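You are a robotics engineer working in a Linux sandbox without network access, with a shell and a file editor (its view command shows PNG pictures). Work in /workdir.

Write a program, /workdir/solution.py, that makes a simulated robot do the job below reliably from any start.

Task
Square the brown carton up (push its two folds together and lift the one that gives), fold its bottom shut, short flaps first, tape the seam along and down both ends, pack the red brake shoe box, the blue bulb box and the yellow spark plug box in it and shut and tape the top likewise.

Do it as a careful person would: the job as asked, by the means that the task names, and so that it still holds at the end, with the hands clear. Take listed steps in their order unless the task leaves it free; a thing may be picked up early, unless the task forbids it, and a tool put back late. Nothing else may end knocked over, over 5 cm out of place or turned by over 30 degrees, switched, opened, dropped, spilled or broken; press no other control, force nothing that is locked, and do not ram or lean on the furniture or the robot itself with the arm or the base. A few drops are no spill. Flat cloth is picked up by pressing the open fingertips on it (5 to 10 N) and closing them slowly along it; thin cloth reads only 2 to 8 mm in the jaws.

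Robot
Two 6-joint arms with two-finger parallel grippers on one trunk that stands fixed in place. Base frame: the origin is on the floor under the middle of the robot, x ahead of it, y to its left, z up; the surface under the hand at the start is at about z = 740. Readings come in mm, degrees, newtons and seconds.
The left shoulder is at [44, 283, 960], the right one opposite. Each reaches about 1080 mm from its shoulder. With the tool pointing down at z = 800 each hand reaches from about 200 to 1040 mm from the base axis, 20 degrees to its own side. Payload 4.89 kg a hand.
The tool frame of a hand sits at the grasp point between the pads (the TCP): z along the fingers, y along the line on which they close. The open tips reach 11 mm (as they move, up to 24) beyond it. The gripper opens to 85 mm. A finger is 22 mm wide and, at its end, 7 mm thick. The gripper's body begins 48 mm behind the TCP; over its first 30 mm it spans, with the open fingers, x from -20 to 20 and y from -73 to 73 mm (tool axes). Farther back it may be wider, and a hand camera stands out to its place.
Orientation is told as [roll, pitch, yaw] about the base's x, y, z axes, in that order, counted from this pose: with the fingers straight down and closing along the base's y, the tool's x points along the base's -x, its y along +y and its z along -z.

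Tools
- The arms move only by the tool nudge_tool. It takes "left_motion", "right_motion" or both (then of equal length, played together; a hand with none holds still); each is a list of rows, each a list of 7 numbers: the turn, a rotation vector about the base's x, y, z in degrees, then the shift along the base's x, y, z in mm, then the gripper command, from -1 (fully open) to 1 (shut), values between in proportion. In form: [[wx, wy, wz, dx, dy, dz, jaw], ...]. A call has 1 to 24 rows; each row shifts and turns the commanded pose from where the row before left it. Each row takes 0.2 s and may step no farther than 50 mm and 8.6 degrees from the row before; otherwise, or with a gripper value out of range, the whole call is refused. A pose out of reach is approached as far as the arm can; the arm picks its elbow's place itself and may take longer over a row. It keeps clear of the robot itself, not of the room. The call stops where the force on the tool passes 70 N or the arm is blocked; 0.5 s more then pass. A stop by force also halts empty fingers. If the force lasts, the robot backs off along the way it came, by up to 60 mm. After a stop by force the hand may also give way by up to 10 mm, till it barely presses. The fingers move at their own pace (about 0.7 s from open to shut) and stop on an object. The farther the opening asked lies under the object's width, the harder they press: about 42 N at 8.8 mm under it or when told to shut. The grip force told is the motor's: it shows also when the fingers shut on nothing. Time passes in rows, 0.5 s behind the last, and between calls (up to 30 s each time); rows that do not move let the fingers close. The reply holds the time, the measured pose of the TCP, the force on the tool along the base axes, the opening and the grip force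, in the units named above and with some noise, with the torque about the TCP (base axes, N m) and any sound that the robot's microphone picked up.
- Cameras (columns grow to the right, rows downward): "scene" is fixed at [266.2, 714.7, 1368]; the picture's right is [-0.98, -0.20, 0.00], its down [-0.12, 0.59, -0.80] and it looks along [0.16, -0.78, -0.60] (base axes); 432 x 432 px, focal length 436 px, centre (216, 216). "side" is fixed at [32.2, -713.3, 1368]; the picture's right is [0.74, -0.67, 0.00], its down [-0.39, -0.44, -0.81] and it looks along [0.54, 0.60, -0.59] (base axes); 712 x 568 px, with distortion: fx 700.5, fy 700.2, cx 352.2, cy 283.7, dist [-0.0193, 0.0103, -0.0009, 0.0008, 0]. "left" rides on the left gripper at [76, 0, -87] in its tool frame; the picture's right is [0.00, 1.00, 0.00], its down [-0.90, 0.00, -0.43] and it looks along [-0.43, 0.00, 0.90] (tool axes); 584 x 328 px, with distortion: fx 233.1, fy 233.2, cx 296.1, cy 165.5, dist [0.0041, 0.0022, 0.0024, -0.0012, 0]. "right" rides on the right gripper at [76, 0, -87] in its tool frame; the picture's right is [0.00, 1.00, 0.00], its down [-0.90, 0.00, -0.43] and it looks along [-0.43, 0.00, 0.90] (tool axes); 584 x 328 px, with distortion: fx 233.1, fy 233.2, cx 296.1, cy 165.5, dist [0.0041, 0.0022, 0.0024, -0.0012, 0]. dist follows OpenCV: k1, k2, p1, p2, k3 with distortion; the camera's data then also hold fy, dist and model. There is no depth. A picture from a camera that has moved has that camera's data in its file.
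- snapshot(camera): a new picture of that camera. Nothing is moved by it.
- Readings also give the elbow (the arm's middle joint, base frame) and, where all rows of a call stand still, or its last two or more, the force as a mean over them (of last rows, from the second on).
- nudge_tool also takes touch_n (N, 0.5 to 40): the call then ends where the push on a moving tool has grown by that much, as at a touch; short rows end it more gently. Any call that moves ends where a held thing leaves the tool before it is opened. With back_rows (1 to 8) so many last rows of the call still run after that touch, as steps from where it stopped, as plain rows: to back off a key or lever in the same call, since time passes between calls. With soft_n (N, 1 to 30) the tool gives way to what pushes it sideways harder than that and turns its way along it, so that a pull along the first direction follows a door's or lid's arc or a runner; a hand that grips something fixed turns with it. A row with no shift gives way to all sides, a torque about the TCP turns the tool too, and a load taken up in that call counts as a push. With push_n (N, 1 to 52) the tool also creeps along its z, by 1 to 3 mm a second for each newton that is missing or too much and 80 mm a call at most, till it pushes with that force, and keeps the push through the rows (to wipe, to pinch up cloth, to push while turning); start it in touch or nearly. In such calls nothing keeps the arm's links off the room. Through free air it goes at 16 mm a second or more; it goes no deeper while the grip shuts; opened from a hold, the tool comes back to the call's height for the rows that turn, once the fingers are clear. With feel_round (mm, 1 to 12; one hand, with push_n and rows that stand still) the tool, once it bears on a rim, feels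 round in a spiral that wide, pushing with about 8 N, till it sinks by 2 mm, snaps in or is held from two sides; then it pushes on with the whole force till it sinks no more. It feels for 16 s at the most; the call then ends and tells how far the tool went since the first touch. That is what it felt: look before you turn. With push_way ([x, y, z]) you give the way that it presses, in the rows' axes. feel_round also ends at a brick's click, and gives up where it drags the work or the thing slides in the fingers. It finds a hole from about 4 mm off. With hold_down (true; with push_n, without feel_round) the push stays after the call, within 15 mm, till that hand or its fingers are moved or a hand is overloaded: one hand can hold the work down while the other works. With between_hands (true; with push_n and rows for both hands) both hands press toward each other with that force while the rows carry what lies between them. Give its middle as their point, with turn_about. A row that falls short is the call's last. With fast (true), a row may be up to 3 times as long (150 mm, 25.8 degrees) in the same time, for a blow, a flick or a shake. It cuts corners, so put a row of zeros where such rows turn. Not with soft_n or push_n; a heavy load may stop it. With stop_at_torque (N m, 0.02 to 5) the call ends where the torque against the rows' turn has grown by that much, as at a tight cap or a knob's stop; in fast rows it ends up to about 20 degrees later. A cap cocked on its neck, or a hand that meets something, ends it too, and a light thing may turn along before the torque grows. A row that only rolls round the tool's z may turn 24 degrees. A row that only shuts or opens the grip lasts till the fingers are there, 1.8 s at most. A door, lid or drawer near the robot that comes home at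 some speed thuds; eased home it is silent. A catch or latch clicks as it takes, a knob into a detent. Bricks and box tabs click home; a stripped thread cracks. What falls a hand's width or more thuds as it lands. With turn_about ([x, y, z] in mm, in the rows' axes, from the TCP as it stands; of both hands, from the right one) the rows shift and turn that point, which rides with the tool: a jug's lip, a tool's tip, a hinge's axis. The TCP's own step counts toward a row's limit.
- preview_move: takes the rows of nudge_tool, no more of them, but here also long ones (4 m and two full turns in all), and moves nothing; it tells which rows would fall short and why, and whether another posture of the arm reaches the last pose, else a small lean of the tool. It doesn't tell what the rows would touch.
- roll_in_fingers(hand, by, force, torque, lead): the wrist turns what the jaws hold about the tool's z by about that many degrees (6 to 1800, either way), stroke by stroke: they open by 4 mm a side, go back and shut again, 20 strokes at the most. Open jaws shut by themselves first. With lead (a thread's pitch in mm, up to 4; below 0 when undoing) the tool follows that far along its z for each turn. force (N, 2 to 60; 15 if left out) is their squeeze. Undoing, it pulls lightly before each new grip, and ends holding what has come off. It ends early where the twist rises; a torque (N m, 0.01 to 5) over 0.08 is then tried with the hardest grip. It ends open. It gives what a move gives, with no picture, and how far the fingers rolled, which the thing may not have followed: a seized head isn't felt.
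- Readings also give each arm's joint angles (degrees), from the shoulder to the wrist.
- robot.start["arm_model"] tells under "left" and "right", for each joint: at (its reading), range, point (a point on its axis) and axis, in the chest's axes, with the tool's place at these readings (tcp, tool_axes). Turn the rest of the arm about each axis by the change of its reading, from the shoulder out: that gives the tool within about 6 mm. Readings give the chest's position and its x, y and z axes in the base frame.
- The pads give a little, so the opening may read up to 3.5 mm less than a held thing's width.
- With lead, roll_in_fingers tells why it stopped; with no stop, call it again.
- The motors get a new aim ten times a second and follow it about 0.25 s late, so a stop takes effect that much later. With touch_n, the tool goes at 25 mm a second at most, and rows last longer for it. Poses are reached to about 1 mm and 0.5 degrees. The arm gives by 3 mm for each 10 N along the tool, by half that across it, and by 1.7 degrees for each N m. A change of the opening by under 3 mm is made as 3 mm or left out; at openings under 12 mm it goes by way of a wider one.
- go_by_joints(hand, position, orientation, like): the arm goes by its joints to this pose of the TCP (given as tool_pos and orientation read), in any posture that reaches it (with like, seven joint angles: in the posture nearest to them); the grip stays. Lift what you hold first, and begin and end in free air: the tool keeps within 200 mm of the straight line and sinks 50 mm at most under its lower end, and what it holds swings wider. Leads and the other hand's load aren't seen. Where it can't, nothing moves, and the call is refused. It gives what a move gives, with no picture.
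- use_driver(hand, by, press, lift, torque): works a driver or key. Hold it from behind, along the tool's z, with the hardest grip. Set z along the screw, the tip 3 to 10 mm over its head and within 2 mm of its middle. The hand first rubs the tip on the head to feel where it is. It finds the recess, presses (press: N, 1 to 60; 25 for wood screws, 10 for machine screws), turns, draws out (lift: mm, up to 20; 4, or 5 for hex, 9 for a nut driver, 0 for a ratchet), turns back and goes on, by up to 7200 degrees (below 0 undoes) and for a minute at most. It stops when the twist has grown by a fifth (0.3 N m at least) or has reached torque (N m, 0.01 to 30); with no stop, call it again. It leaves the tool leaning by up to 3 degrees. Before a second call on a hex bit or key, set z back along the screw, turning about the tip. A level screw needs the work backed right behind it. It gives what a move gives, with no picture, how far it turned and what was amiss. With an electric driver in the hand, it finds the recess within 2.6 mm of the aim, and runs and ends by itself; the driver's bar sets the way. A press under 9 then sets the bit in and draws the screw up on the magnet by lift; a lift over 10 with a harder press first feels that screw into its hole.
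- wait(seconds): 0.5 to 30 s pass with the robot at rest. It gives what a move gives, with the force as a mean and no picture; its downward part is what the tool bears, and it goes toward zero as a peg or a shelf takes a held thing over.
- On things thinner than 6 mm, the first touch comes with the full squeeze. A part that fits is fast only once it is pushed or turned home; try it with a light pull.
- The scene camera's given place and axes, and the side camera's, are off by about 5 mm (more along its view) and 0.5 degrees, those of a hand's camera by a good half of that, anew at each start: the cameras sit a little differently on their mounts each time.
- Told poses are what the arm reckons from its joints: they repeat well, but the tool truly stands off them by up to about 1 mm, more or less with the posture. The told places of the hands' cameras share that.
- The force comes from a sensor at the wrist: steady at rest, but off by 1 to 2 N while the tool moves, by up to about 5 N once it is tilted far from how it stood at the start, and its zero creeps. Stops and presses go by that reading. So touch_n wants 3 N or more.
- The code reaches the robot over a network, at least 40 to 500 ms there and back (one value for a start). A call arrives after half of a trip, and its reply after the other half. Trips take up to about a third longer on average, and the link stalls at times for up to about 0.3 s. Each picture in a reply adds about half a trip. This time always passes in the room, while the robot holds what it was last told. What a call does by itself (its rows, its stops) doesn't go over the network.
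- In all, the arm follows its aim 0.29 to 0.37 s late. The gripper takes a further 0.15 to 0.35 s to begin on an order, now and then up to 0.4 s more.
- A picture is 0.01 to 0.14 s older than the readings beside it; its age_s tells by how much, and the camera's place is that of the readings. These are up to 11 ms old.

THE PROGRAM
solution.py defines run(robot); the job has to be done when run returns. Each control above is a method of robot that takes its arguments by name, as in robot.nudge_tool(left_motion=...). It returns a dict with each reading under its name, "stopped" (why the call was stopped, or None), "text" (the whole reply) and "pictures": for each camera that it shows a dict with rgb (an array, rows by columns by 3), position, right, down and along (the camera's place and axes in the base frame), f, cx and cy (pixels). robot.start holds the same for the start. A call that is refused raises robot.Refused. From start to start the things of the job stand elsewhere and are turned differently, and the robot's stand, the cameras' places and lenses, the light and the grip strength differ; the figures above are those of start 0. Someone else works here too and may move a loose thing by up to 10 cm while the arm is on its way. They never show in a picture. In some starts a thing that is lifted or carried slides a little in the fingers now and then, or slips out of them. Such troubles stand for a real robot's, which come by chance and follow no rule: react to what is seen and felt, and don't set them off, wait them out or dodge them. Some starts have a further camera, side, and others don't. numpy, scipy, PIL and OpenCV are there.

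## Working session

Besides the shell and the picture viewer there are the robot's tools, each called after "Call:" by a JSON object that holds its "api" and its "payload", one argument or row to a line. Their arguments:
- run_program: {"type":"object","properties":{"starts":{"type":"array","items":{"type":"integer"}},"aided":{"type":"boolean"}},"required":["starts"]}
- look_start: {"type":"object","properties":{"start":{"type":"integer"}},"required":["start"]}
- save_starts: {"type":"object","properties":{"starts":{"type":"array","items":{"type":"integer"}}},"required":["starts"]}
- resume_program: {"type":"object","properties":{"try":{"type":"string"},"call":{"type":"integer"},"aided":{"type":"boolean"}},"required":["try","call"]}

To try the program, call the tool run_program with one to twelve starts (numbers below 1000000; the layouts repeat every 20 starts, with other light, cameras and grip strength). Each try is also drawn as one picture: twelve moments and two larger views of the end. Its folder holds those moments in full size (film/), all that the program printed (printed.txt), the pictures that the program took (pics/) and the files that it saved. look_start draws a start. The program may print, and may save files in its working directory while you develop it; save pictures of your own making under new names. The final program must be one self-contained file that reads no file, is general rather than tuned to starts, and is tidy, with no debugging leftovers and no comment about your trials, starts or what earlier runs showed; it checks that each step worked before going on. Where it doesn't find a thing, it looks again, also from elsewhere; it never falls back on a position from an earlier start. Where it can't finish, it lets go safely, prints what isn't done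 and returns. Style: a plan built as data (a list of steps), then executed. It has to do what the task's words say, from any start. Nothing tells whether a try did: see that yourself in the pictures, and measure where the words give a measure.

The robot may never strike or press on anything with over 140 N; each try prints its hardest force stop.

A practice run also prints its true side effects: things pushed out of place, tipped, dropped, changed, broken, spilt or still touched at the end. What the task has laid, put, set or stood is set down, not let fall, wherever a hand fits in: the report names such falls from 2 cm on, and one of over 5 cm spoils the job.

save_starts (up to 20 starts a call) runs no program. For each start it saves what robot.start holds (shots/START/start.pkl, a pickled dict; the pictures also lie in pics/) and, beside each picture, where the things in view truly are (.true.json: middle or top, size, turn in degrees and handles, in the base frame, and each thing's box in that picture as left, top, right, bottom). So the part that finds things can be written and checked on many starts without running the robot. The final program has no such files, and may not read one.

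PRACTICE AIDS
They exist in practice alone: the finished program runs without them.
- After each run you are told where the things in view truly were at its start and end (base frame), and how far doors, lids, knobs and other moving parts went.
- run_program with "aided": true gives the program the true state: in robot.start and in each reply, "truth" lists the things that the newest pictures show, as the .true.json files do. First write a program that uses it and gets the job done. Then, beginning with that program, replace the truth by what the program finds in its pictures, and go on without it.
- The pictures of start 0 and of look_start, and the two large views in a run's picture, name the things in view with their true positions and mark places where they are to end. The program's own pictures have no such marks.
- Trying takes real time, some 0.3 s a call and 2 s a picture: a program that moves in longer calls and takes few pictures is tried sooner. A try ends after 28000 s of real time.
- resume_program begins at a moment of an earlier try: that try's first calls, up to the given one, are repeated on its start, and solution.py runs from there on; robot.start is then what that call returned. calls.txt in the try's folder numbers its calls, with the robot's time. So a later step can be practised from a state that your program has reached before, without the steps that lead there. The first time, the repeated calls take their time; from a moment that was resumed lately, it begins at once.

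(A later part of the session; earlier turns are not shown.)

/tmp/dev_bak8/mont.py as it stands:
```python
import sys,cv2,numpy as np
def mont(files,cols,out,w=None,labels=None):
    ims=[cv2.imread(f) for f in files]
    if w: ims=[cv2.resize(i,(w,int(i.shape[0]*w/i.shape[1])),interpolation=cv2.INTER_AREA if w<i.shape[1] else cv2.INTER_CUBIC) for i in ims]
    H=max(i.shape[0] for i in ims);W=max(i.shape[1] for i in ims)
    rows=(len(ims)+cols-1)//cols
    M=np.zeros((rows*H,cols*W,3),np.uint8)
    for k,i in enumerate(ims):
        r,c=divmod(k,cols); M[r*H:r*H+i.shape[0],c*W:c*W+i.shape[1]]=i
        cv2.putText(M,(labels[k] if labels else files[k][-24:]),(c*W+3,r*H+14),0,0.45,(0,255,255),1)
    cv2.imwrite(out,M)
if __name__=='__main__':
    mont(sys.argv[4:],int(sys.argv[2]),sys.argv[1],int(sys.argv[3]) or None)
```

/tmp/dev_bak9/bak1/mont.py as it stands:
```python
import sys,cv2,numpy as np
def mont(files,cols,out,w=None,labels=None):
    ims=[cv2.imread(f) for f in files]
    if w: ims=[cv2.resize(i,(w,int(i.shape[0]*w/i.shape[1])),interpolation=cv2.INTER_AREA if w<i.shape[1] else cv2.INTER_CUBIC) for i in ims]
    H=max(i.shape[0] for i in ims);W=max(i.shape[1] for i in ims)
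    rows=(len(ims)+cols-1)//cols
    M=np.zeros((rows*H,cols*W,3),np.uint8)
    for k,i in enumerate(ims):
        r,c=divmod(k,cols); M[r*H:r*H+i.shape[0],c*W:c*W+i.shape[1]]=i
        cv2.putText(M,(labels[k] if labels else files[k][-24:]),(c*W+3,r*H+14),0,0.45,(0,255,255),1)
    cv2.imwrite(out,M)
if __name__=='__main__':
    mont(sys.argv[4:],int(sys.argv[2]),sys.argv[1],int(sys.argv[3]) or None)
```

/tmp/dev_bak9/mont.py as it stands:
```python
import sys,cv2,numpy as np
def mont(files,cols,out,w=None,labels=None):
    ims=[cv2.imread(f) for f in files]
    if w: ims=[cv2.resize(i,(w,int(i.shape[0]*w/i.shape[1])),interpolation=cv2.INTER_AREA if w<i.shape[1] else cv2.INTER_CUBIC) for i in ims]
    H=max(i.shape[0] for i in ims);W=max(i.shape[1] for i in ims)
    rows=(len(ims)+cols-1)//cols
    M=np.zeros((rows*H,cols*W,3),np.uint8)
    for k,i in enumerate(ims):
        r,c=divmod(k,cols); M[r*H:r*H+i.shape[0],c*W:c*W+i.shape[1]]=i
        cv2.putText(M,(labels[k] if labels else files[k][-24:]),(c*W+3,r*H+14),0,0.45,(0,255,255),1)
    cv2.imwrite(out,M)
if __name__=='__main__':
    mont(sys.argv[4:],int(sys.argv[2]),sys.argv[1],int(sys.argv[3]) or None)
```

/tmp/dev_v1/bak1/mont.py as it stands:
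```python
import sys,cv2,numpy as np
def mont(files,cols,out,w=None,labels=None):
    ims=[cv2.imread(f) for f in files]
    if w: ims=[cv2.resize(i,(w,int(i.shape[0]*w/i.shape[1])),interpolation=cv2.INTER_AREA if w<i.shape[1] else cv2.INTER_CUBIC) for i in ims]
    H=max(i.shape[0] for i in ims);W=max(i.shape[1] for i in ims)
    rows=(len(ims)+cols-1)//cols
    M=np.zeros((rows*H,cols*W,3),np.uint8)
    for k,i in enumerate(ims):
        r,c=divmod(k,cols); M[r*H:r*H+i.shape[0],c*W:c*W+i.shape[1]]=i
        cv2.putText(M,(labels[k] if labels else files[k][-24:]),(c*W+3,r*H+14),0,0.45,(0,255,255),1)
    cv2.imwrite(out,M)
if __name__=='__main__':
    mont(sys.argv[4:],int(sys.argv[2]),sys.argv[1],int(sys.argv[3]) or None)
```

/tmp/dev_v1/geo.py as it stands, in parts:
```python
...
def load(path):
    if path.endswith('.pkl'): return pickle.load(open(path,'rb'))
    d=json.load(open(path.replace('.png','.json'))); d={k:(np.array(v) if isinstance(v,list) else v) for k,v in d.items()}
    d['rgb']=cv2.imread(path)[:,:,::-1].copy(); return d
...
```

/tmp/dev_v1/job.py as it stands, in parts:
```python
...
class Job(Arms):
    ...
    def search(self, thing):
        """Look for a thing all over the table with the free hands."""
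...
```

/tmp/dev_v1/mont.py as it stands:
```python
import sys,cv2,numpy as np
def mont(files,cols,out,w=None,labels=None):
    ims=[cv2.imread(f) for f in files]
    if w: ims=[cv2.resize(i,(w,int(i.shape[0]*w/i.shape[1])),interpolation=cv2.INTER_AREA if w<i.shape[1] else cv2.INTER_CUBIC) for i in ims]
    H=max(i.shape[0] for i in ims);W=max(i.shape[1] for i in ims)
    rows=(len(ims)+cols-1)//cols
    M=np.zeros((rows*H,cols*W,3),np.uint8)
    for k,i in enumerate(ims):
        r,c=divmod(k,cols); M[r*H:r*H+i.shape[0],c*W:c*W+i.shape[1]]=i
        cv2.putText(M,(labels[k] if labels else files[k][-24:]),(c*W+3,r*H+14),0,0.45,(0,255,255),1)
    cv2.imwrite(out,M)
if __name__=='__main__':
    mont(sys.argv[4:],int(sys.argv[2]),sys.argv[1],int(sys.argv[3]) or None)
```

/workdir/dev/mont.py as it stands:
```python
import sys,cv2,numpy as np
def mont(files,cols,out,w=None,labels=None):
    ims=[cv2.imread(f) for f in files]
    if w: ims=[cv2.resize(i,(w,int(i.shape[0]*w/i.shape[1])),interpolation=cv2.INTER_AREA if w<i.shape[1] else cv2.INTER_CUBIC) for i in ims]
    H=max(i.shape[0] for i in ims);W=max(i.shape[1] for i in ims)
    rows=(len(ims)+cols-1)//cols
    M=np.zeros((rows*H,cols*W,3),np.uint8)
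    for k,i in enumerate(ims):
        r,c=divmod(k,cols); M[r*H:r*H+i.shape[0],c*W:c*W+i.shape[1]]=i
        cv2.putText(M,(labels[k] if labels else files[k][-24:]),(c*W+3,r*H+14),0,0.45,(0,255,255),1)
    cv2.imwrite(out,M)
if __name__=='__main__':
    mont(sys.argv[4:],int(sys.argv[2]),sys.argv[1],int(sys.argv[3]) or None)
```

View /tmp/b1.png

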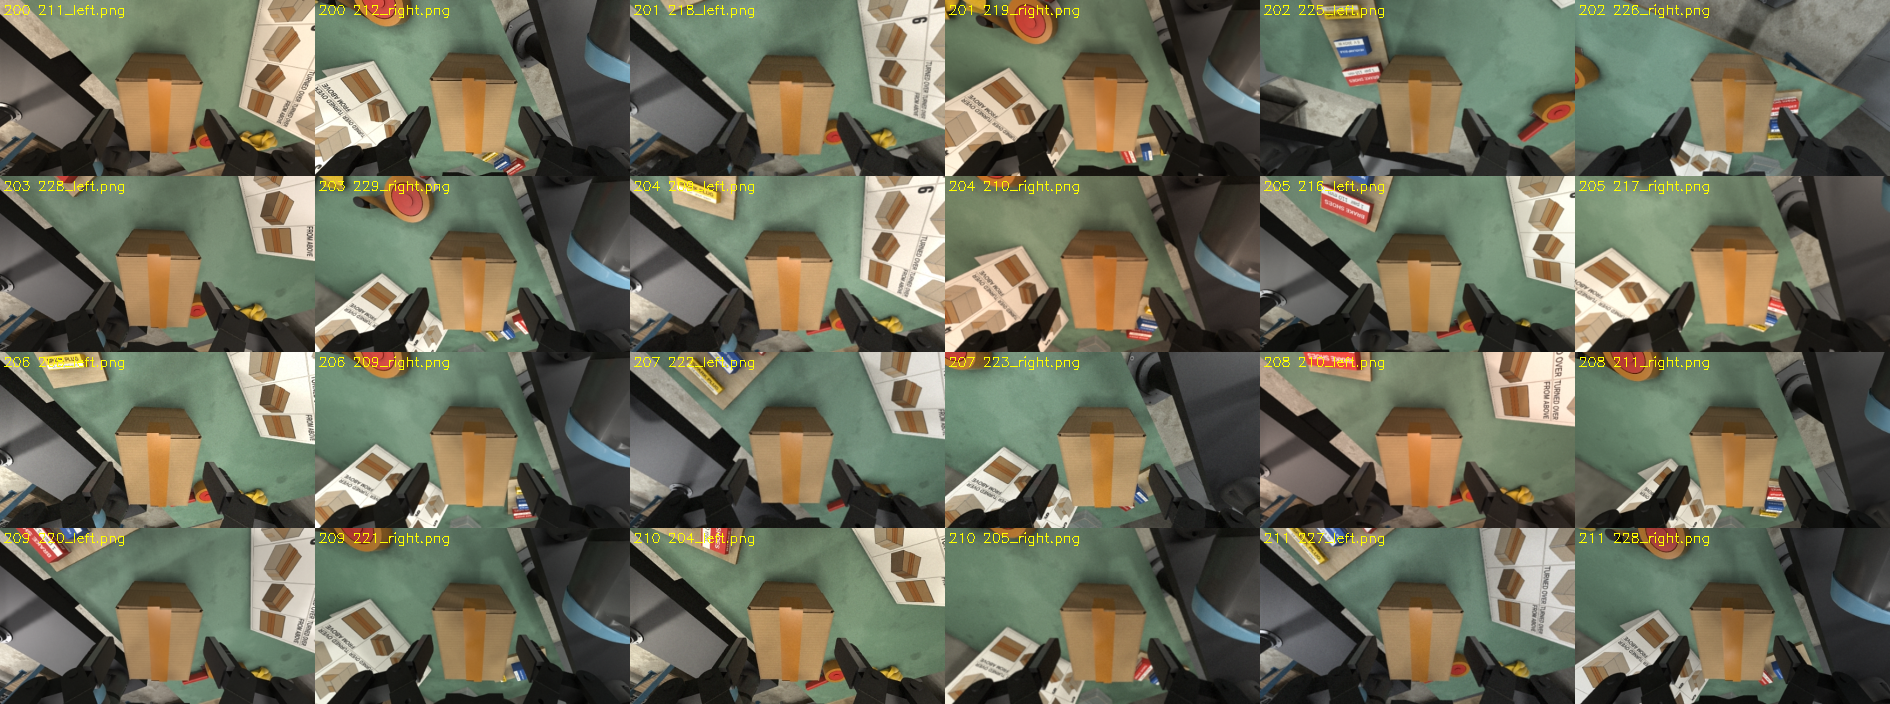

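View /tmp/p1.png

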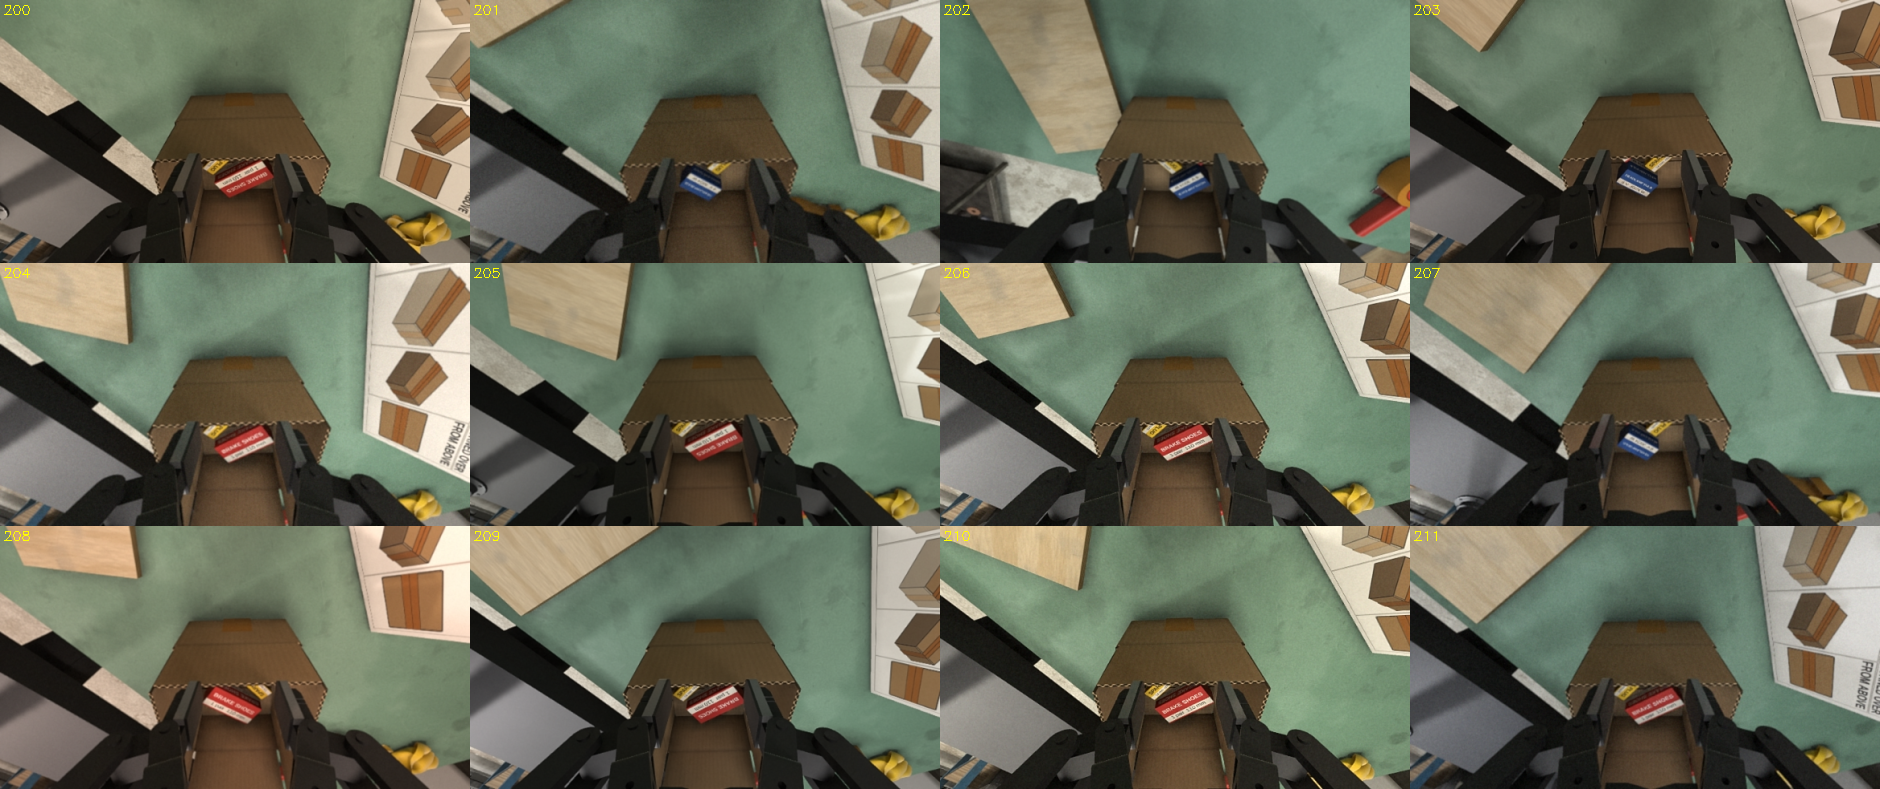

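```bash
cd /workdir; cat > /tmp/seq.py <<'E'
import sys,glob,re,json,numpy as np
n,lo,hi=sys.argv[1],int(sys.argv[2]),int(sys.argv[3])
fs=sorted(glob.glob('/workdir/runs/%s/pics/*.png'%n),key=lambda f:int(re.search(r'(\d+)_\w+\.png',f).group(1)))
for f in fs:
    k=int(re.search(r'(\d+)_\w+\.png',f).group(1))
    if lo<=k<=hi:
        j=json.load(open(f[:-3]+'json')); print(f.split('/')[-1][:-4],np.round(j['position']).astype(int).tolist(),np.round(j['along'],2).tolist(),end=' | ')
print()
E
python3 /tmp/seq.py 073_start207 385 562; python3 /tmp/seq.py 073_start208 375 614; cat runs/073_start207/pics/562_right.json | cut -c1-500; awk '$1>345{printf "%s:%s:%s ",$1,$2,substr($4,1,2)}' runs/073_start207/calls.txt
```

```text
385_left [353, -8, 867] [0.28, -0.91, -0.32] | 386_right [490, -96, 1125] [-0.19, 0.4, -0.9] | 387_right [490, -96, 1125] [-0.19, 0.4, -0.9] | 391_right [332, -525, 897] [0.82, 0.07, -0.57] | 397_right [639, -498, 1137] [-0.24, -0.02, -0.97] | 401_right [572, 71, 1131] [-0.42, 0.33, -0.85] | 414_right [557, 48, 1172] [-0.41, 0.35, -0.84] | 441_right [239, -400, 1012] [-0.03, 0.9, -0.43] | 456_right [624, -500, 1140] [-0.15, -0.02, -0.99] | 461_right [326, -528, 898] [0.82, 0.08, -0.57] | 466_left [390, -13, 972] [-0.03, -0.94, -0.34] | 467_right [326, -528, 898] [0.82, 0.08, -0.57] | 469_left [391, -5, 972] [-0.03, -0.94, -0.34] | 470_right [327, -528, 898] [0.82, 0.08, -0.57] | 479_left [355, -6, 868] [0.27, -0.91, -0.32] | 480_right [392, -111, 1125] [0.33, 0.01, -0.95] | 481_right [392, -111, 1125] [0.33, 0.01, -0.95] | 483_right [330, -525, 898] [0.82, 0.07, -0.57] | 489_right [635, -500, 1138] [-0.25, -0.02, -0.97] | 494_right [574, 74, 1125] [-0.45, 0.35, -0.82] | 506_right [556, 52, 1174] [-0.41, 0.34, -0.85] | 537_right [243, -402, 1015] [-0.02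, 0.9, -0.43] | 547_right [294, -326, 1214] [-0.16, 0.71, -0.69] | 551_right [631, -501, 1142] [-0.21, -0.01, -0.98] | 556_right [322, -529, 899] [0.82, 0.08, -0.57] | 561_left [572, 138, 1069] [-0.3, -0.43, -0.85] | 562_right [296, -258, 1070] [0.3, 0.43, -0.85] | 
377_left [388, -200, 867] [0.26, -0.91, -0.31] | 378_right [522, -291, 1125] [-0.18, 0.4, -0.9] | 379_right [522, -291, 1125] [-0.18, 0.4, -0.9] | 381_right [292, -604, 897] [0.82, -0.09, -0.57] | 387_right [600, -638, 1138] [-0.25, 0.02, -0.97] | 393_right [597, -116, 1131] [-0.36, 0.3, -0.88] | 409_right [582, -634, 1137] [-0.14, 0.01, -0.99] | 415_right [287, -605, 904] [0.82, -0.08, -0.57] | 420_left [423, -205, 973] [-0.04, -0.94, -0.34] | 421_right [287, -606, 904] [0.82, -0.08, -0.57] | 430_left [384, -199, 867] [0.28, -0.91, -0.32] | 431_right [424, -304, 1125] [0.32, 0.01, -0.95] | 432_right [424, -304, 1125] [0.32, 0.01, -0.95] | 434_right [302, -605, 897] [0.82, -0.09, -0.57] | 441_right [612, -639, 1137] [-0.25, 0.03, -0.97] | 445_right [608, -125, 1125] [-0.44, 0.36, -0.82] | 455_right [582, -138, 1157] [-0.36, 0.32, -0.87] | 488_right [263, -573, 1020] [0.06, 0.89, -0.44] | 510_right [586, -634, 1140] [-0.16, 0.01, -0.99] | 515_right [288, -608, 897] [0.82, -0.08, -0.57] | 520_left [422, -204, 973] [-0.05, -0.94, -0.33] | 521_right [288, -608, 897] [0.82, -0.08, -0.57] | 523_left [432, -186, 973] [-0.02, -0.94, -0.33] | 524_right [288, -608, 897] [0.82, -0.08, -0.57] | 533_left [397, -185, 868] [0.27, -0.91, -0.32] | 534_right [435, -291, 1125] [0.33, 0.0, -0.94] | 535_right [435, -291, 1125] [0.33, 0.0, -0.94] | 537_right [289, -607, 898] [0.82, -0.08, -0.57] | 543_right [597, -636, 1138] [-0.24, 0.02, -0.97] | 548_right [622, -113, 1125] [-0.44, 0.36, -0.82] | 560_right [605, -135, 1166] [-0.43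, 0.37, -0.82] | 588_right [281, -575, 1008] [-0.03, 0.91, -0.41] | 599_right [333, -501, 1207] [-0.17, 0.72, -0.67] | 604_right [596, -635, 1142] [-0.23, 0.02, -0.97] | 609_right [286, -606, 902] [0.82, -0.08, -0.57] | 613_left [621, -48, 1068] [-0.31, -0.42, -0.85] | 614_right [332, -435, 1070] [0.31, 0.42, -0.85] | 
{"position": [296.1, -257.6, 1069.8], "right": [-0.8199, 0.5726, 0.0005], "down": [0.4881, 0.6984, 0.5235], "along": [0.2994, 0.4294, -0.852], "f": 233.1, "cx": 296.1, "cy": 165.5, "fy": 233.2, "dist": [0.0041, 0.0022, 0.0024, -0.0012, 0], "model": "radial", "age_s": 0.04}
346:680.7:nu 347:681.7:nu 348:681.8:sn 349:683.1:nu 350:685.6:nu 351:687.8:nu 352:690.2:nu 353:693.5:nu 354:693.6:sn 355:696.6:nu 356:698.9:nu 357:699.9:nu 358:700.0:sn 359:701.4:nu 360:702.5:wa 361:704.7:nu 362:705.6:nu 363:706.5:nu 364:707.3:nu 365:708.2:nu 366:709.4:nu 367:710.7:nu 368:712.0:nu 369:713.8:nu 370:713.9:sn 371:715.7:nu 372:716.7:wa 373:719.0:nu 374:719.9:nu 375:720.8:nu 376:721.6:nu 377:723.1:nu 378:724.5:nu 379:726.1:nu 380:727.2:nu 381:728.7:nu 382:730.1:nu 383:731.6:nu 384:733.0:nu 385:734.5:nu 386:736.0:nu 387:737.4:nu 388:738.9:nu 389:740.4:nu 390:743.2:nu 391:744.9:nu 392:747.2:nu 393:748.6:nu 394:750.1:nu 395:753.6:nu 396:753.6:sn 397:754.6:nu 398:755.7:wa 399:757.7:nu 400:758.5:nu 401:759.4:nu 402:760.6:nu 403:761.9:nu 404:763.2:nu 405:764.7:nu 406:765.7:wa 407:771.2:nu 408:774.3:nu 409:777.5:nu 410:778.6:nu 411:778.7:sn 412:784.1:nu 413:785.9:nu 414:787.4:nu 415:789.0:nu 416:789.1:sn 417:790.8:nu 418:795.6:nu 419:798.1:nu 420:798.2:sn 421:798.3:sn 422:799.8:nu 423:799.9:sn 424:800.0:sn 425:802.4:nu 426:803.3:nu 427:804.8:nu 428:806.2:nu 429:807.7:nu 430:808.5:nu 431:811.4:nu 432:814.7:nu 433:814.8:sn 434:814.9:sn 435:815.6:sn 436:819.1:nu 437:819.1:sn 438:821.3:nu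 439:823.7:nu 440:825.2:nu 441:827.6:nu 442:830.9:nu 443:831.0:sn 444:835.6:nu 445:837.6:nu 446:838.7:nu 447:838.8:sn 448:840.4:nu 449:841.5:wa 450:844.0:nu 451:844.9:nu 452:845.8:nu 453:846.6:nu 454:847.5:nu 455:848.7:nu 456:850.0:nu 457:851.3:nu 458:853.4:nu 459:853.5:sn 460:855.3:nu 461:856.3:wa 462:858.4:nu 463:859.3:nu 464:860.3:nu 465:861.2:nu 466:862.0:nu 467:862.9:nu 468:863.8:nu 469:864.6:nu 470:866.1:nu 471:867.5:nu 472:869.4:nu 473:870.5:nu 474:872.0:nu 475:873.4:nu 476:874.9:nu 477:876.3:nu 478:877.8:nu 479:879.2:nu 480:880.7:nu 481:882.2:nu 482:883.7:nu 483:886.6:nu 484:888.2:nu 485:890.5:nu 486:892.0:nu 487:893.4:nu 488:897.0:nu 489:897.1:sn 490:898.1:nu 491:899.1:wa 492:901.0:nu 493:901.9:nu 494:902.7:nu 495:904.0:nu 496:905.2:nu 497:906.5:nu 498:910.4:nu 499:910.4:sn 500:911.5:nu 501:912.8:nu 502:916.1:nu 503:916.1:sn 504:921.6:nu 505:923.6:nu 506:925.0:nu 507:926.8:nu 508:926.9:sn 509:928.8:nu 510:931.9:nu 511:933.0:nu 512:933.0:sn 513:933.1:sn 514:938.7:nu 515:941.8:nu 
```

```bash
cd /workdir; grep -n "FIRST_END\b.*=\|^SEAM\|SECOND_END.*=\|^ROUND_\|^GUN_ARRIVES\|^GUN_LEAVES\|^FIRST_HOLD\|^AT_END\|ON_SEAM.*=\|^RIM_HEIGHT" -A1 dev/things.py | grep -v "^--" | cut -c1-160; sed -n '/^def gun_at/,/^def /p' dev/things.py; grep -l "no tape is heard" runs/*/log.txt; grep -l "roller did not meet" runs/*/log.txt; grep -l "TROUBLE stand.*out of reach" runs/*/log.txt
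```

```text
11:RIM_HEIGHT = {BOTTOM: 2 * LONG_HINGE + FLAP, TOP: 2 * LONG_HINGE + CARD}
12-# Card springs back: how far each pair of flaps is pushed (less over the packed boxes), and where it then rests.
165:AT_END, ON_SEAM = LONG / 2 + CARD + ROLLER_RADIUS, CARD + ROLLER_RADIUS
166-# The roller's straight runs: from and to (along, up), the way that it presses, and the gun's lean.
167:FIRST_END = ((-AT_END, -56), (-AT_END, -4), (1, 0), 5)
168:SEAM = ((-117, ON_SEAM), (120, ON_SEAM), (0, -1), -20)
169:SECOND_END = ((AT_END, -6), (AT_END, -56), (-1, 0), -60)
170-# Its stops in free air, as along, up and lean.
171:GUN_ARRIVES = (-AT_END - 30, -8, -2)
172:ROUND_FIRST_EDGE = [(-AT_END - 12, -4, 5), (-AT_END - 12, 32, -4)]
173:ROUND_SECOND_EDGE = [(120, ON_SEAM + 12, -20), (AT_END + 16, ON_SEAM + 8, -45), (AT_END + 16, -6, -60)]
174:GUN_LEAVES = [(AT_END + 10, -48, -56), (AT_END + 16, 10, -50), (AT_END + 20, 110, -35)]
175-# The other hand holds the flaps shut till the roller is on them, and steadies the carton for the second end.
176:FIRST_HOLD, FIRST_HOLD_UNTIL = (80, 29, 62, 45), -78
177-SECOND_HOLD, SECOND_HOLD_FROM = (-85, 0, 44, 15), 80
def gun_at(along, up, lean):
    """The gun's pose with its roller's axis at (along, up) from the rim, rolling toward the rim's +x."""
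    return aim(vec(along, 0, up), Y, X * sind(lean) - Z * cosd(lean)) @ pose(-ROLLER)


def holding_hand(along, stagger, radius, lean, angle=90):
runs/049_start31/log.txt
runs/049_start36/log.txt
runs/050_start36/log.txt
runs/052_start21/log.txt
runs/052_start28/log.txt
runs/052_start29/log.txt
runs/052_start30/log.txt
runs/053_start29/log.txt
runs/058_start46/log.txt
runs/058_start50/log.txt
runs/063_start82/log.txt
runs/067_start83/log.txt
runs/067_start87/log.txt
runs/067_start94/log.txt
runs/063_start55/log.txt
runs/063_start59/log.txt
runs/067_start84/log.txt
runs/068_start111/log.txt
```

```bash
cd /workdir; P=runs/073_start207/pics; Q=runs/073_start208/pics; python3 dev/mont.py /tmp/m.png 3 584 $P/441_right.png $P/537_right.png $P/480_right.png $Q/393_right.png $Q/445_right.png $Q/431_right.png $Q/488_right.png $Q/588_right.png $Q/534_right.png; grep -B22 -m1 "no tape is heard" runs/067_start87/log.txt | cut -c1-170;  grep -B14 -m1 "no tape is heard" runs/067_start94/log.txt | cut -c1-170; grep -B14 -m1 "no tape is heard" runs/067_start83/log.txt | cut -c1-170
```

```text
[390 891s]     roller [17.4, -0.5, 13.7] F [-3.7, -0.5, 2.5] M [-0.15, 0.27, 0.34] w 22.1 L [1.2, 0.7, 1.6] rip
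[391 893s]     roller [36.8, 0.1, 13.6] F [-4.7, -0.7, 2.2] M [-0.03, 0.14, 0.44] w 22.1 L [1.0, 0.6, 1.6] rip
[392 895s]     roller [56.2, -0.3, 13.6] F [-4.4, -0.6, 2.4] M [-0.02, 0.13, 0.43] w 22.1 L [1.2, 0.7, 1.6] rip
[393 897s]     roller [76.4, -0.0, 13.4] F [-4.1, -0.1, 2.4] M [-0.06, 0.18, 0.39] w 22.1 L [1.3, 0.6, 1.7] rip
[394 901s]     roller [76.9, -0.1, 13.4] F [-3.8, -0.6, 2.7] M [-0.02, 0.12, 0.39] w 22.1 L [0.6, 0.8, 0.5] None
[395 903s]     roller [76.9, -0.2, 13.4] F [-4.0, -0.4, 2.6] M [-0.03, 0.09, 0.39] w 22.1 L [0.5, 0.3, 1.2] None
[396 906s]     roller [76.9, -0.2, 13.4] F [-4.1, -0.6, 1.8] M [0.02, 0.13, 0.37] w 22.1 L [3.6, -1.4, 22.8] None
[396 906s] held [0.7, 0.4, -5.4]
[397 908s]     roller [95.5, -0.1, 13.5] F [-4.9, -0.4, 2.6] M [0.06, 0.12, 0.46] w 22.1 L [3.7, -1.2, 23.1] rip
[398 910s]     roller [116.9, -0.6, 13.5] F [-4.8, -0.1, -2.0] M [-0.1, -0.1, 0.52] w 22.1 L [3.6, -1.5, 22.6] rip
[398 910s] rolled [-100.0, -0.0, 14.0] [117.0, -1.0, 14.0] 12
[400 913s] gun in hand [-3.3, -3.0, -2.3] g0 30 N 35.5 true [-2.8, -3.0, 0.1] w 22.1
[401 916s]     roller [152.0, -1.4, -7.8] F [-3.9, 3.5, -3.3] M [-0.35, -0.34, 0.7] w 22.1 L [4.1, -3.0, 24.8] None
[402 917s]     roller [152.1, -1.4, -8.0] F [-3.4, 3.6, -3.8] M [-0.38, -0.29, 0.67] w 22.1 L [4.3, -1.9, 24.3] None
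[403 920s]     roller [137.4, -1.2, -8.2] F [-2.5, -0.3, -6.9] M [-0.2, -0.29, 0.41] w 22.1 L [4.3, -1.9, 24.5] None
[403 920s]   touch right 24.1 [1.2, 2.2, -6.9] stopped in row 7 (right hand): the force on the tool changed
[404 921s]     roller [137.4, 0.7, -6.4] F [-0.7, -1.2, -7.7] M [-0.27, -0.52, 0.45] w 22.1 L [4.2, -2.3, 24.5] None
[405 922s]     roller [136.8, 0.1, -8.0] F [4.7, -0.9, -6.6] M [-0.24, -0.89, 0.35] w 22.4 L [4.0, -2.2, 24.2] None
[406 924s]     roller [136.0, 1.5, -25.1] F [5.2, -1.4, -6.2] M [-0.19, -0.93, 0.32] w 22.4 L [3.3, -2.0, 24.2] None
[407 926s]     roller [135.7, 0.9, -41.2] F [4.1, -1.0, -6.4] M [-0.23, -0.79, 0.29] w 22.4 L [3.5, -2.2, 24.4] None
[408 927s]     roller [135.7, 0.8, -58.6] F [4.5, -0.7, -5.9] M [-0.15, -0.9, 0.33] w 22.4 L [3.3, -1.7, 24.3] None
[409 929s]     roller [149.0, 0.8, -55.4] F [-6.3, 2.6, -7.2] M [-0.35, -0.23, 0.57] w 22.1 L [3.7, -1.8, 24.3] None
[409 929s] TROUBLE tape (1,) no tape is heard coming off the roll
[409 784s]     roller [116.3, 0.6, 12.3] F [-1.4, 1.5, 3.3] M [-0.02, 0.07, 0.14] w 22.1 L [-0.6, -3.0, 23.2] rip
[409 784s] rolled [-100.0, 1.0, 12.0] [116.0, 1.0, 12.0] 12
[411 788s] gun in hand [-3.0, 18.7, -10.9] g0 30 N 35.9 true [-8.0, -5.3, -0.2] w 22.1
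[412 790s]     roller [154.5, 0.5, -9.7] F [5.3, 2.4, -2.2] M [0.24, -1.01, 0.19] w 22.1 L [-0.8, -3.2, 24.0] None
[413 791s]     roller [154.4, 0.4, -9.8] F [4.9, 2.1, -1.8] M [0.32, -1.03, 0.17] w 22.1 L [-0.7, -3.0, 23.9] None
[414 792s]     roller [153.4, 0.1, -11.2] F [-0.6, 1.9, -2.0] M [0.33, -0.52, 0.21] w 22.1 L [-0.4, -2.9, 23.2] None
[414 792s]   touch right 37.3 [1.9, -0.6, -2.0] stopped in row 3 (right hand): the force on the tool changed
[415 793s]     roller [153.6, 1.3, -9.3] F [4.7, 1.7, -2.8] M [0.26, -1.28, 0.32] w 22.1 L [-1.0, -3.3, 23.8] None
[416 794s]     roller [151.9, 1.1, -10.2] F [9.5, 1.9, -1.5] M [0.24, -1.53, 0.22] w 22.4 L [-1.2, -3.0, 23.6] None
[417 795s]     roller [150.0, 0.8, -9.7] F [9.3, 1.7, -1.5] M [0.22, -1.55, 0.25] w 22.8 L [-1.5, -2.9, 23.9] None
[418 797s]     roller [149.4, 1.3, -27.1] F [8.2, 2.4, -1.1] M [0.3, -1.53, 0.26] w 22.8 L [-1.6, -3.5, 24.2] None
[419 798s]     roller [148.6, 0.7, -43.8] F [8.6, 1.6, -1.7] M [0.28, -1.52, 0.19] w 23.1 L [-1.0, -2.6, 23.7] None
[420 800s]     roller [148.5, 0.8, -60.1] F [8.4, 2.0, -0.9] M [0.31, -1.51, 0.25] w 23.1 L [-1.3, -3.1, 24.0] None
[421 801s]     roller [150.1, 0.1, -57.3] F [0.3, 1.9, -2.2] M [0.29, -0.64, 0.24] w 22.8 L [-1.2, -3.4, 24.0] None
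[421 801s] TROUBLE tape (1,) no tape is heard coming off the roll
[151 320s]     roller [-116.2, -1.7, 10.9] F [-0.8, -0.0, -5.5] M [-0.08, -0.21, 0.02] w 22.0 L [1.4, 1.9, 24.2] None
[152 321s]     roller [-116.9, -1.1, 10.7] F [-0.7, 0.0, -4.1] M [-0.1, -0.08, 0.0] w 22.0 L [1.6, 2.0, 24.0] None
[153 322s]     roller [-118.5, -1.5, 10.1] F [-1.6, 0.3, -1.7] M [-0.06, 0.09, 0.02] w 22.0 L [1.4, 1.9, 24.1] None
[154 323s]     roller [-120.0, -0.3, 8.9] F [-2.8, 0.5, -1.6] M [-0.07, 0.33, 0.05] w 22.0 L [1.0, 2.4, 24.0] None
[155 324s]     roller [-120.8, 0.3, 7.8] F [-3.4, 0.6, -1.7] M [-0.08, 0.37, 0.07] w 22.0 L [1.6, 1.7, 23.9] None
[156 325s]     roller [-121.1, 0.0, 7.1] F [-3.3, 0.8, -1.1] M [-0.08, 0.47, 0.05] w 22.0 L [1.5, 2.0, 24.0] None
[157 326s]     roller [-121.3, 0.4, 7.1] F [-2.8, 0.5, 1.4] M [-0.11, 0.52, 0.03] w 22.0 L [1.6, 2.1, 24.2] None
[158 328s]     roller [-103.0, 0.9, 8.4] F [-1.7, 0.2, 5.1] M [-0.08, 0.61, 0.02] w 23.6 L [1.3, 2.2, 24.2] None
[159 330s]     roller [-81.5, 2.1, 8.3] F [-1.9, -0.1, 4.8] M [0.02, 0.48, 0.05] w 23.6 L [1.4, 2.2, 24.1] None
[160 331s]     roller [-82.5, 2.8, 9.7] F [-1.2, 0.4, -0.4] M [-0.06, 0.1, 0.02] w 22.4 L [1.2, 1.2, 0.4] None
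[161 333s]     roller [-83.6, 3.5, 9.8] F [-0.7, 0.7, 1.2] M [-0.08, 0.16, 0.0] w 22.4 L [1.0, 0.9, -0.8] None
[162 334s]     roller [-83.5, 3.2, 9.9] F [-0.5, 0.2, 2.2] M [0.0, 0.11, -0.01] w 22.4 L [0.5, 1.5, -1.3] None
[163 336s]     roller [-61.7, 1.3, 8.0] F [-1.9, -0.5, 7.4] M [-0.03, 0.56, 0.11] w 22.8 L [0.7, 1.3, -1.1] None
[164 338s]     roller [-55.6, -0.4, 28.3] F [0.1, 1.2, -4.0] M [0.04, -0.1, -0.09] w 22.0 L [0.4, 1.4, -1.3] snap
[164 338s] TROUBLE tape (0,) no tape is heard coming off the roll
```

View /tmp/m.png

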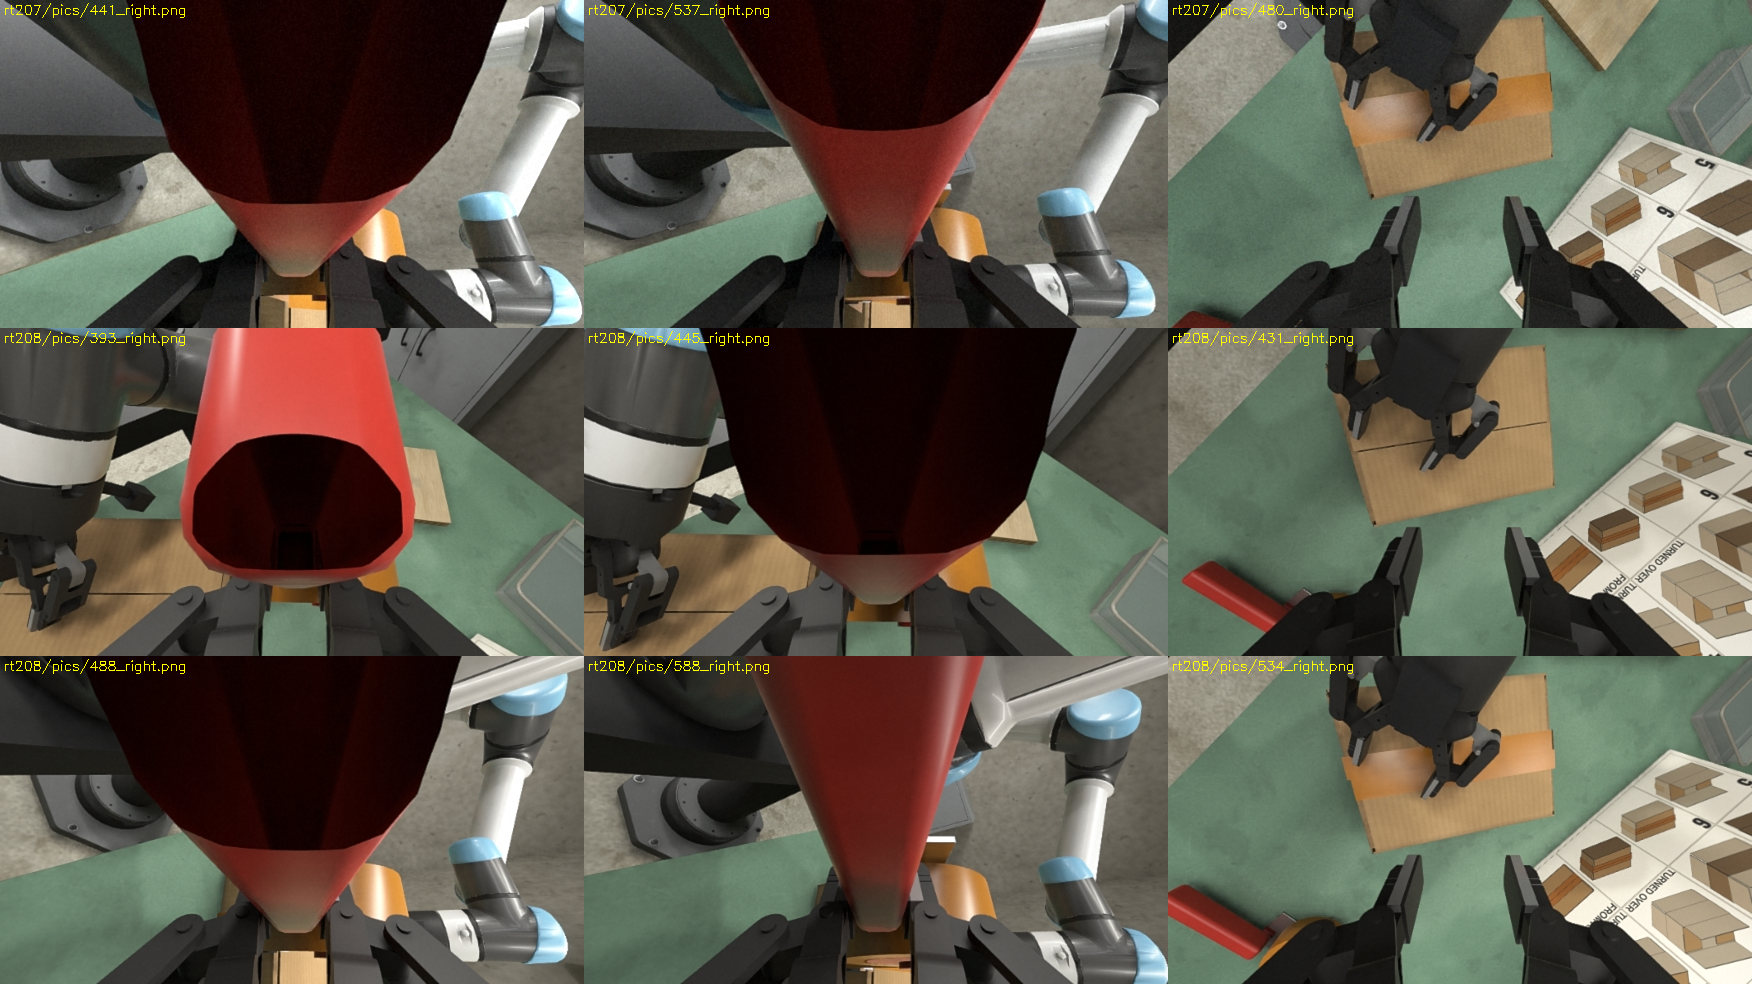

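```bash
cd /workdir; python3 /tmp/seq.py 073_start201 214 290; awk '$1>185 && $1<255{printf "%s:%s:%s ",$1,$2,substr($4,1,2)}' runs/073_start201/calls.txt; echo; for r in 068_start111 067_start84; do grep -B5 -A6 -m1 "TROUBLE stand" runs/$r/log.txt | grep -v "  fit" | cut -c1-230; k=$(grep -m1 "TROUBLE stand" runs/$r/log.txt | sed 's/^\[\([0-9]*\).*/\1/'); grep "^$k " runs/$r/text.txt | grep -o "out of reach[^|]*" | cut -c1-300; done; python3 /tmp/seq.py 073_start200 395 742
```

```text
215_right [264, -575, 924] [0.72, -0.02, -0.7] | 218_left [550, -66, 1150] [-0.27, -0.45, -0.85] | 219_right [299, -477, 1151] [0.27, 0.44, -0.86] | 224_left [604, -28, 942] [-0.59, -0.6, -0.54] | 225_right [286, -544, 941] [0.27, 0.8, -0.53] | 234_left [550, 33, 942] [-0.19, -0.82, -0.53] | 235_right [550, -572, 942] [-0.2, 0.82, -0.53] | 238_left [469, 33, 926] [0.42, -0.82, -0.4] | 239_right [483, -573, 926] [0.38, 0.83, -0.4] | 248_left [576, 34, 878] [-0.4, -0.82, -0.4] | 249_right [575, -573, 879] [-0.4, 0.82, -0.4] | 254_left [478, 32, 882] [0.37, -0.82, -0.43] | 255_right [485, -575, 882] [0.35, 0.83, -0.43] | 264_left [580, 34, 839] [-0.43, -0.82, -0.37] | 265_right [579, -574, 839] [-0.43, 0.83, -0.36] | 270_left [555, 31, 863] [-0.13, -0.82, -0.56] | 271_right [531, -575, 864] [-0.07, 0.83, -0.56] | 288_left [533, 176, 980] [-0.09, -0.42, -0.9] | 
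186:395.7:sn 187:404.6:nu 188:406.9:nu 189:408.1:nu 190:408.3:sn 191:408.6:sn 192:411.3:nu 193:412.5:wa 194:415.0:nu 195:419.1:nu 196:421.4:nu 197:422.6:nu 198:424.0:nu 199:424.2:sn 200:424.6:sn 201:433.4:nu 202:436.4:nu 203:436.6:sn 204:437.0:sn 205:438.9:nu 206:440.1:wa 207:441.9:nu 208:445.9:nu 209:448.2:nu 210:449.2:nu 211:450.6:nu 212:450.8:sn 213:451.1:sn 214:456.8:nu 215:458.4:nu 216:461.9:nu 217:463.5:nu 218:463.7:sn 219:464.0:sn 220:466.3:nu 221:467.5:wa 222:469.3:nu 223:473.4:nu 224:475.6:nu 225:477.2:nu 226:478.6:nu 227:478.8:sn 228:479.2:sn 229:482.4:nu 230:484.9:nu 231:486.1:nu 232:488.5:nu 233:488.7:sn 234:489.0:sn 235:491.1:nu 236:492.3:wa 237:494.8:nu 238:498.9:nu 239:500.9:nu 240:502.1:wa 241:503.3:nu 242:505.1:nu 243:510.7:nu 244:513.8:nu 245:519.4:nu 246:522.0:nu 247:524.7:nu 248:525.9:nu 249:526.1:sn 250:527.6:nu 251:530.2:nu 252:531.6:nu 253:533.6:nu 254:534.8:nu 
[232 481s] carry (483, -259, -91) 0.0 -> (420, -232, -125) 0.0 -15.0 room [21.0]
[241 498s] squeeze [22.2, 21.4]
[244 506s]    OFF {'left': [0.0, 0.0], 'right': [0.0, 0.0]} {'left': [29.0, 45.0, 0.0, 80.0, 107.0, 62.0, -97.0], 'right': [-44.0, -8.0, 0.0, 159.0, 131.0, 63.0, -100.0]} a pose was out of reach
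[244 506s]    OFF {'left': [0.0, 0.0], 'right': [0.0, 0.0]} {'left': [29.0, 45.0, 0.0, 80.0, 107.0, 62.0, -97.0], 'right': [-44.0, -8.0, 0.0, 159.0, 131.0, 63.0, -100.0]} a pose was out of reach
[244 506s] TROUBLE stand (1,) a move was stopped: a pose was out of reach
[245 506s] t244 [492.0, -278.0, 792.0] -126.0 90  bw92 lw88 rw88 bbf90 lbf90 rbf90 fbf90 btf1 ltf0 rtf0 ftf0
[248 517s]   touch left 0.0 [-0.9, 1.4, -0.7] 
[250 526s]   touch right 0.0 [0.2, -0.8, -0.4] 
[251 526s] s6 [492.0, -278.0, 792.0] -126.0 90  bw92 lw88 rw88 bbf90 lbf90 rbf90 fbf90 btf1 ltf0 rtf0 ftf0
[251 526s] == 7 pack the red brake shoe box wall 1044 {'nudge_tool': 797, 'snapshot': 146, 'wait': 47}
out of reach, approached as far as the arm can: row 2 (row 2: the arm would meet the robot's body; short by 3.0 mm and 0.0 degrees) 
[262 557s] carry (482, -271, -88) -180.0 -> (483, -269, -90) 0 0.0 room [90.5]
[269 572s] squeeze [22.2, 22.5]
[275 582s] TROUBLE stand (1,) the carton does not stand at its place
[276 582s] t275 [398.0, -269.0, 876.0] -88.0 90  bw92 lw88 rw88 bbf90 lbf90 rbf90 fbf90 ltf0 rtf0 ftf1
[278 589s]   touch left 0.0 [-1.0, -0.3, -0.7] 
[279 592s]   touch right 0.0 [0.7, -2.4, -0.6] 
[279 592s] carry (481, -270, -87) -180.0 -> (483, -269, -90) 0 0.0 room [89.2]
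[287 608s] squeeze [24.9, 24.6]
406_right [548, -108, 1177] [-0.4, 0.33, -0.85] | 433_right [232, -566, 1012] [-0.01, 0.9, -0.43] | 444_right [285, -489, 1212] [-0.14, 0.7, -0.7] | 452_right [597, -586, 1070] [0.26, 0.0, -0.96] | 454_right [380, -441, 1270] [0.21, 0.0, -0.98] | 456_right [520, -401, 1200] [-0.08, 0.5, -0.86] | 459_right [439, -331, 1200] [0.12, -0.4, -0.91] | 461_right [419, -441, 1270] [0.74, -0.0, -0.67] | 464_right [494, -523, 1070] [0.21, -0.19, -0.96] | 468_left [324, 331, 1236] [0.43, 0.0, -0.9] | 469_right [428, -222, 1125] [0.18, 0.19, -0.96] | 490_right [407, -648, 1070] [0.2, 0.02, -0.98] | 492_right [440, -654, 1070] [0.23, 0.01, -0.97] | 494_left [382, -171, 974] [-0.02, -0.94, -0.34] | 495_right [440, -654, 1070] [0.23, 0.01, -0.97] | 497_left [385, -159, 974] [-0.01, -0.94, -0.34] | 498_right [440, -654, 1070] [0.23, 0.01, -0.97] | 507_left [348, -161, 867] [0.28, -0.9, -0.32] | 508_right [485, -249, 1125] [0.07, 0.14, -0.99] | 510_left [348, -160, 867] [0.28, -0.9, -0.32] | 511_right [484, -262, 1125] [0.07, 0.14, -0.99] | 512_right [484, -262, 1125] [0.07, 0.14, -0.99] | 515_right [294, -552, 909] [0.76, -0.17, -0.62] | 522_right [586, -617, 1137] [-0.24, 0.06, -0.97] | 527_right [570, -91, 1126] [-0.45, 0.35, -0.82] | 538_right [554, -113, 1168] [-0.44, 0.37, -0.82] | 566_right [242, -560, 1010] [-0.06, 0.91, -0.41] | 576_right [292, -488, 1208] [-0.19, 0.72, -0.67] | 581_right [544, -584, 1145] [-0.23, 0.02, -0.97] | 588_right [359, -575, 1071] [0.46, -0.01, -0.89] | 591_right [337, -590, 1070] [0.46, -0.02, -0.89] | 593_left [385, -171, 974] [-0.02, -0.94, -0.34] | 594_right [337, -590, 1070] [0.46, -0.02, -0.89] | 603_left [348, -162, 868] [0.26, -0.91, -0.32] | 604_right [386, -271, 1125] [0.32, 0.37, -0.87] | 606_left [348, -162, 868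] [0.26, -0.91, -0.32] | 607_right [399, -261, 1125] [0.32, 0.37, -0.87] | 608_right [399, -261, 1125] [0.32, 0.37, -0.87] | 610_right [260, -582, 924] [0.71, -0.07, -0.7] | 618_right [540, -612, 1140] [-0.25, 0.03, -0.97] | 623_right [588, -78, 1129] [-0.43, 0.36, -0.82] | 634_right [546, -584, 1140] [-0.25, 0.01, -0.97] | 639_right [266, -571, 932] [0.69, -0.04, -0.72] | 644_left [402, -152, 974] [-0.06, -0.94, -0.34] | 645_right [266, -571, 932] [0.69, -0.04, -0.72] | 648_left [384, -164, 973] [-0.01, -0.94, -0.34] | 649_right [266, -571, 932] [0.69, -0.04, -0.72] | 658_left [345, -168, 867] [0.29, -0.9, -0.32] | 659_right [386, -272, 1125] [0.32, 0.01, -0.95] | 661_left [345, -168, 867] [0.29, -0.9, -0.32] | 662_right [388, -279, 1125] [0.32, 0.01, -0.95] | 663_right [388, -279, 1125] [0.32, 0.01, -0.95] | 665_right [271, -569, 930] [0.69, -0.04, -0.73] | 672_right [548, -586, 1140] [-0.25, 0.01, -0.97] | 676_right [570, -91, 1129] [-0.45, 0.35, -0.82] | 687_right [554, -112, 1170] [-0.44, 0.37, -0.82] | 716_right [240, -561, 1012] [-0.05, 0.91, -0.41] | 727_right [290, -489, 1212] [-0.19, 0.72, -0.67] | 732_right [546, -583, 1140] [-0.25, 0.01, -0.97] | 737_right [267, -569, 931] [0.69, -0.04, -0.72] | 741_left [567, -22, 1068] [-0.3, -0.43, -0.85] | 742_right [289, -419, 1069] [0.3, 0.43, -0.85] | 
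```

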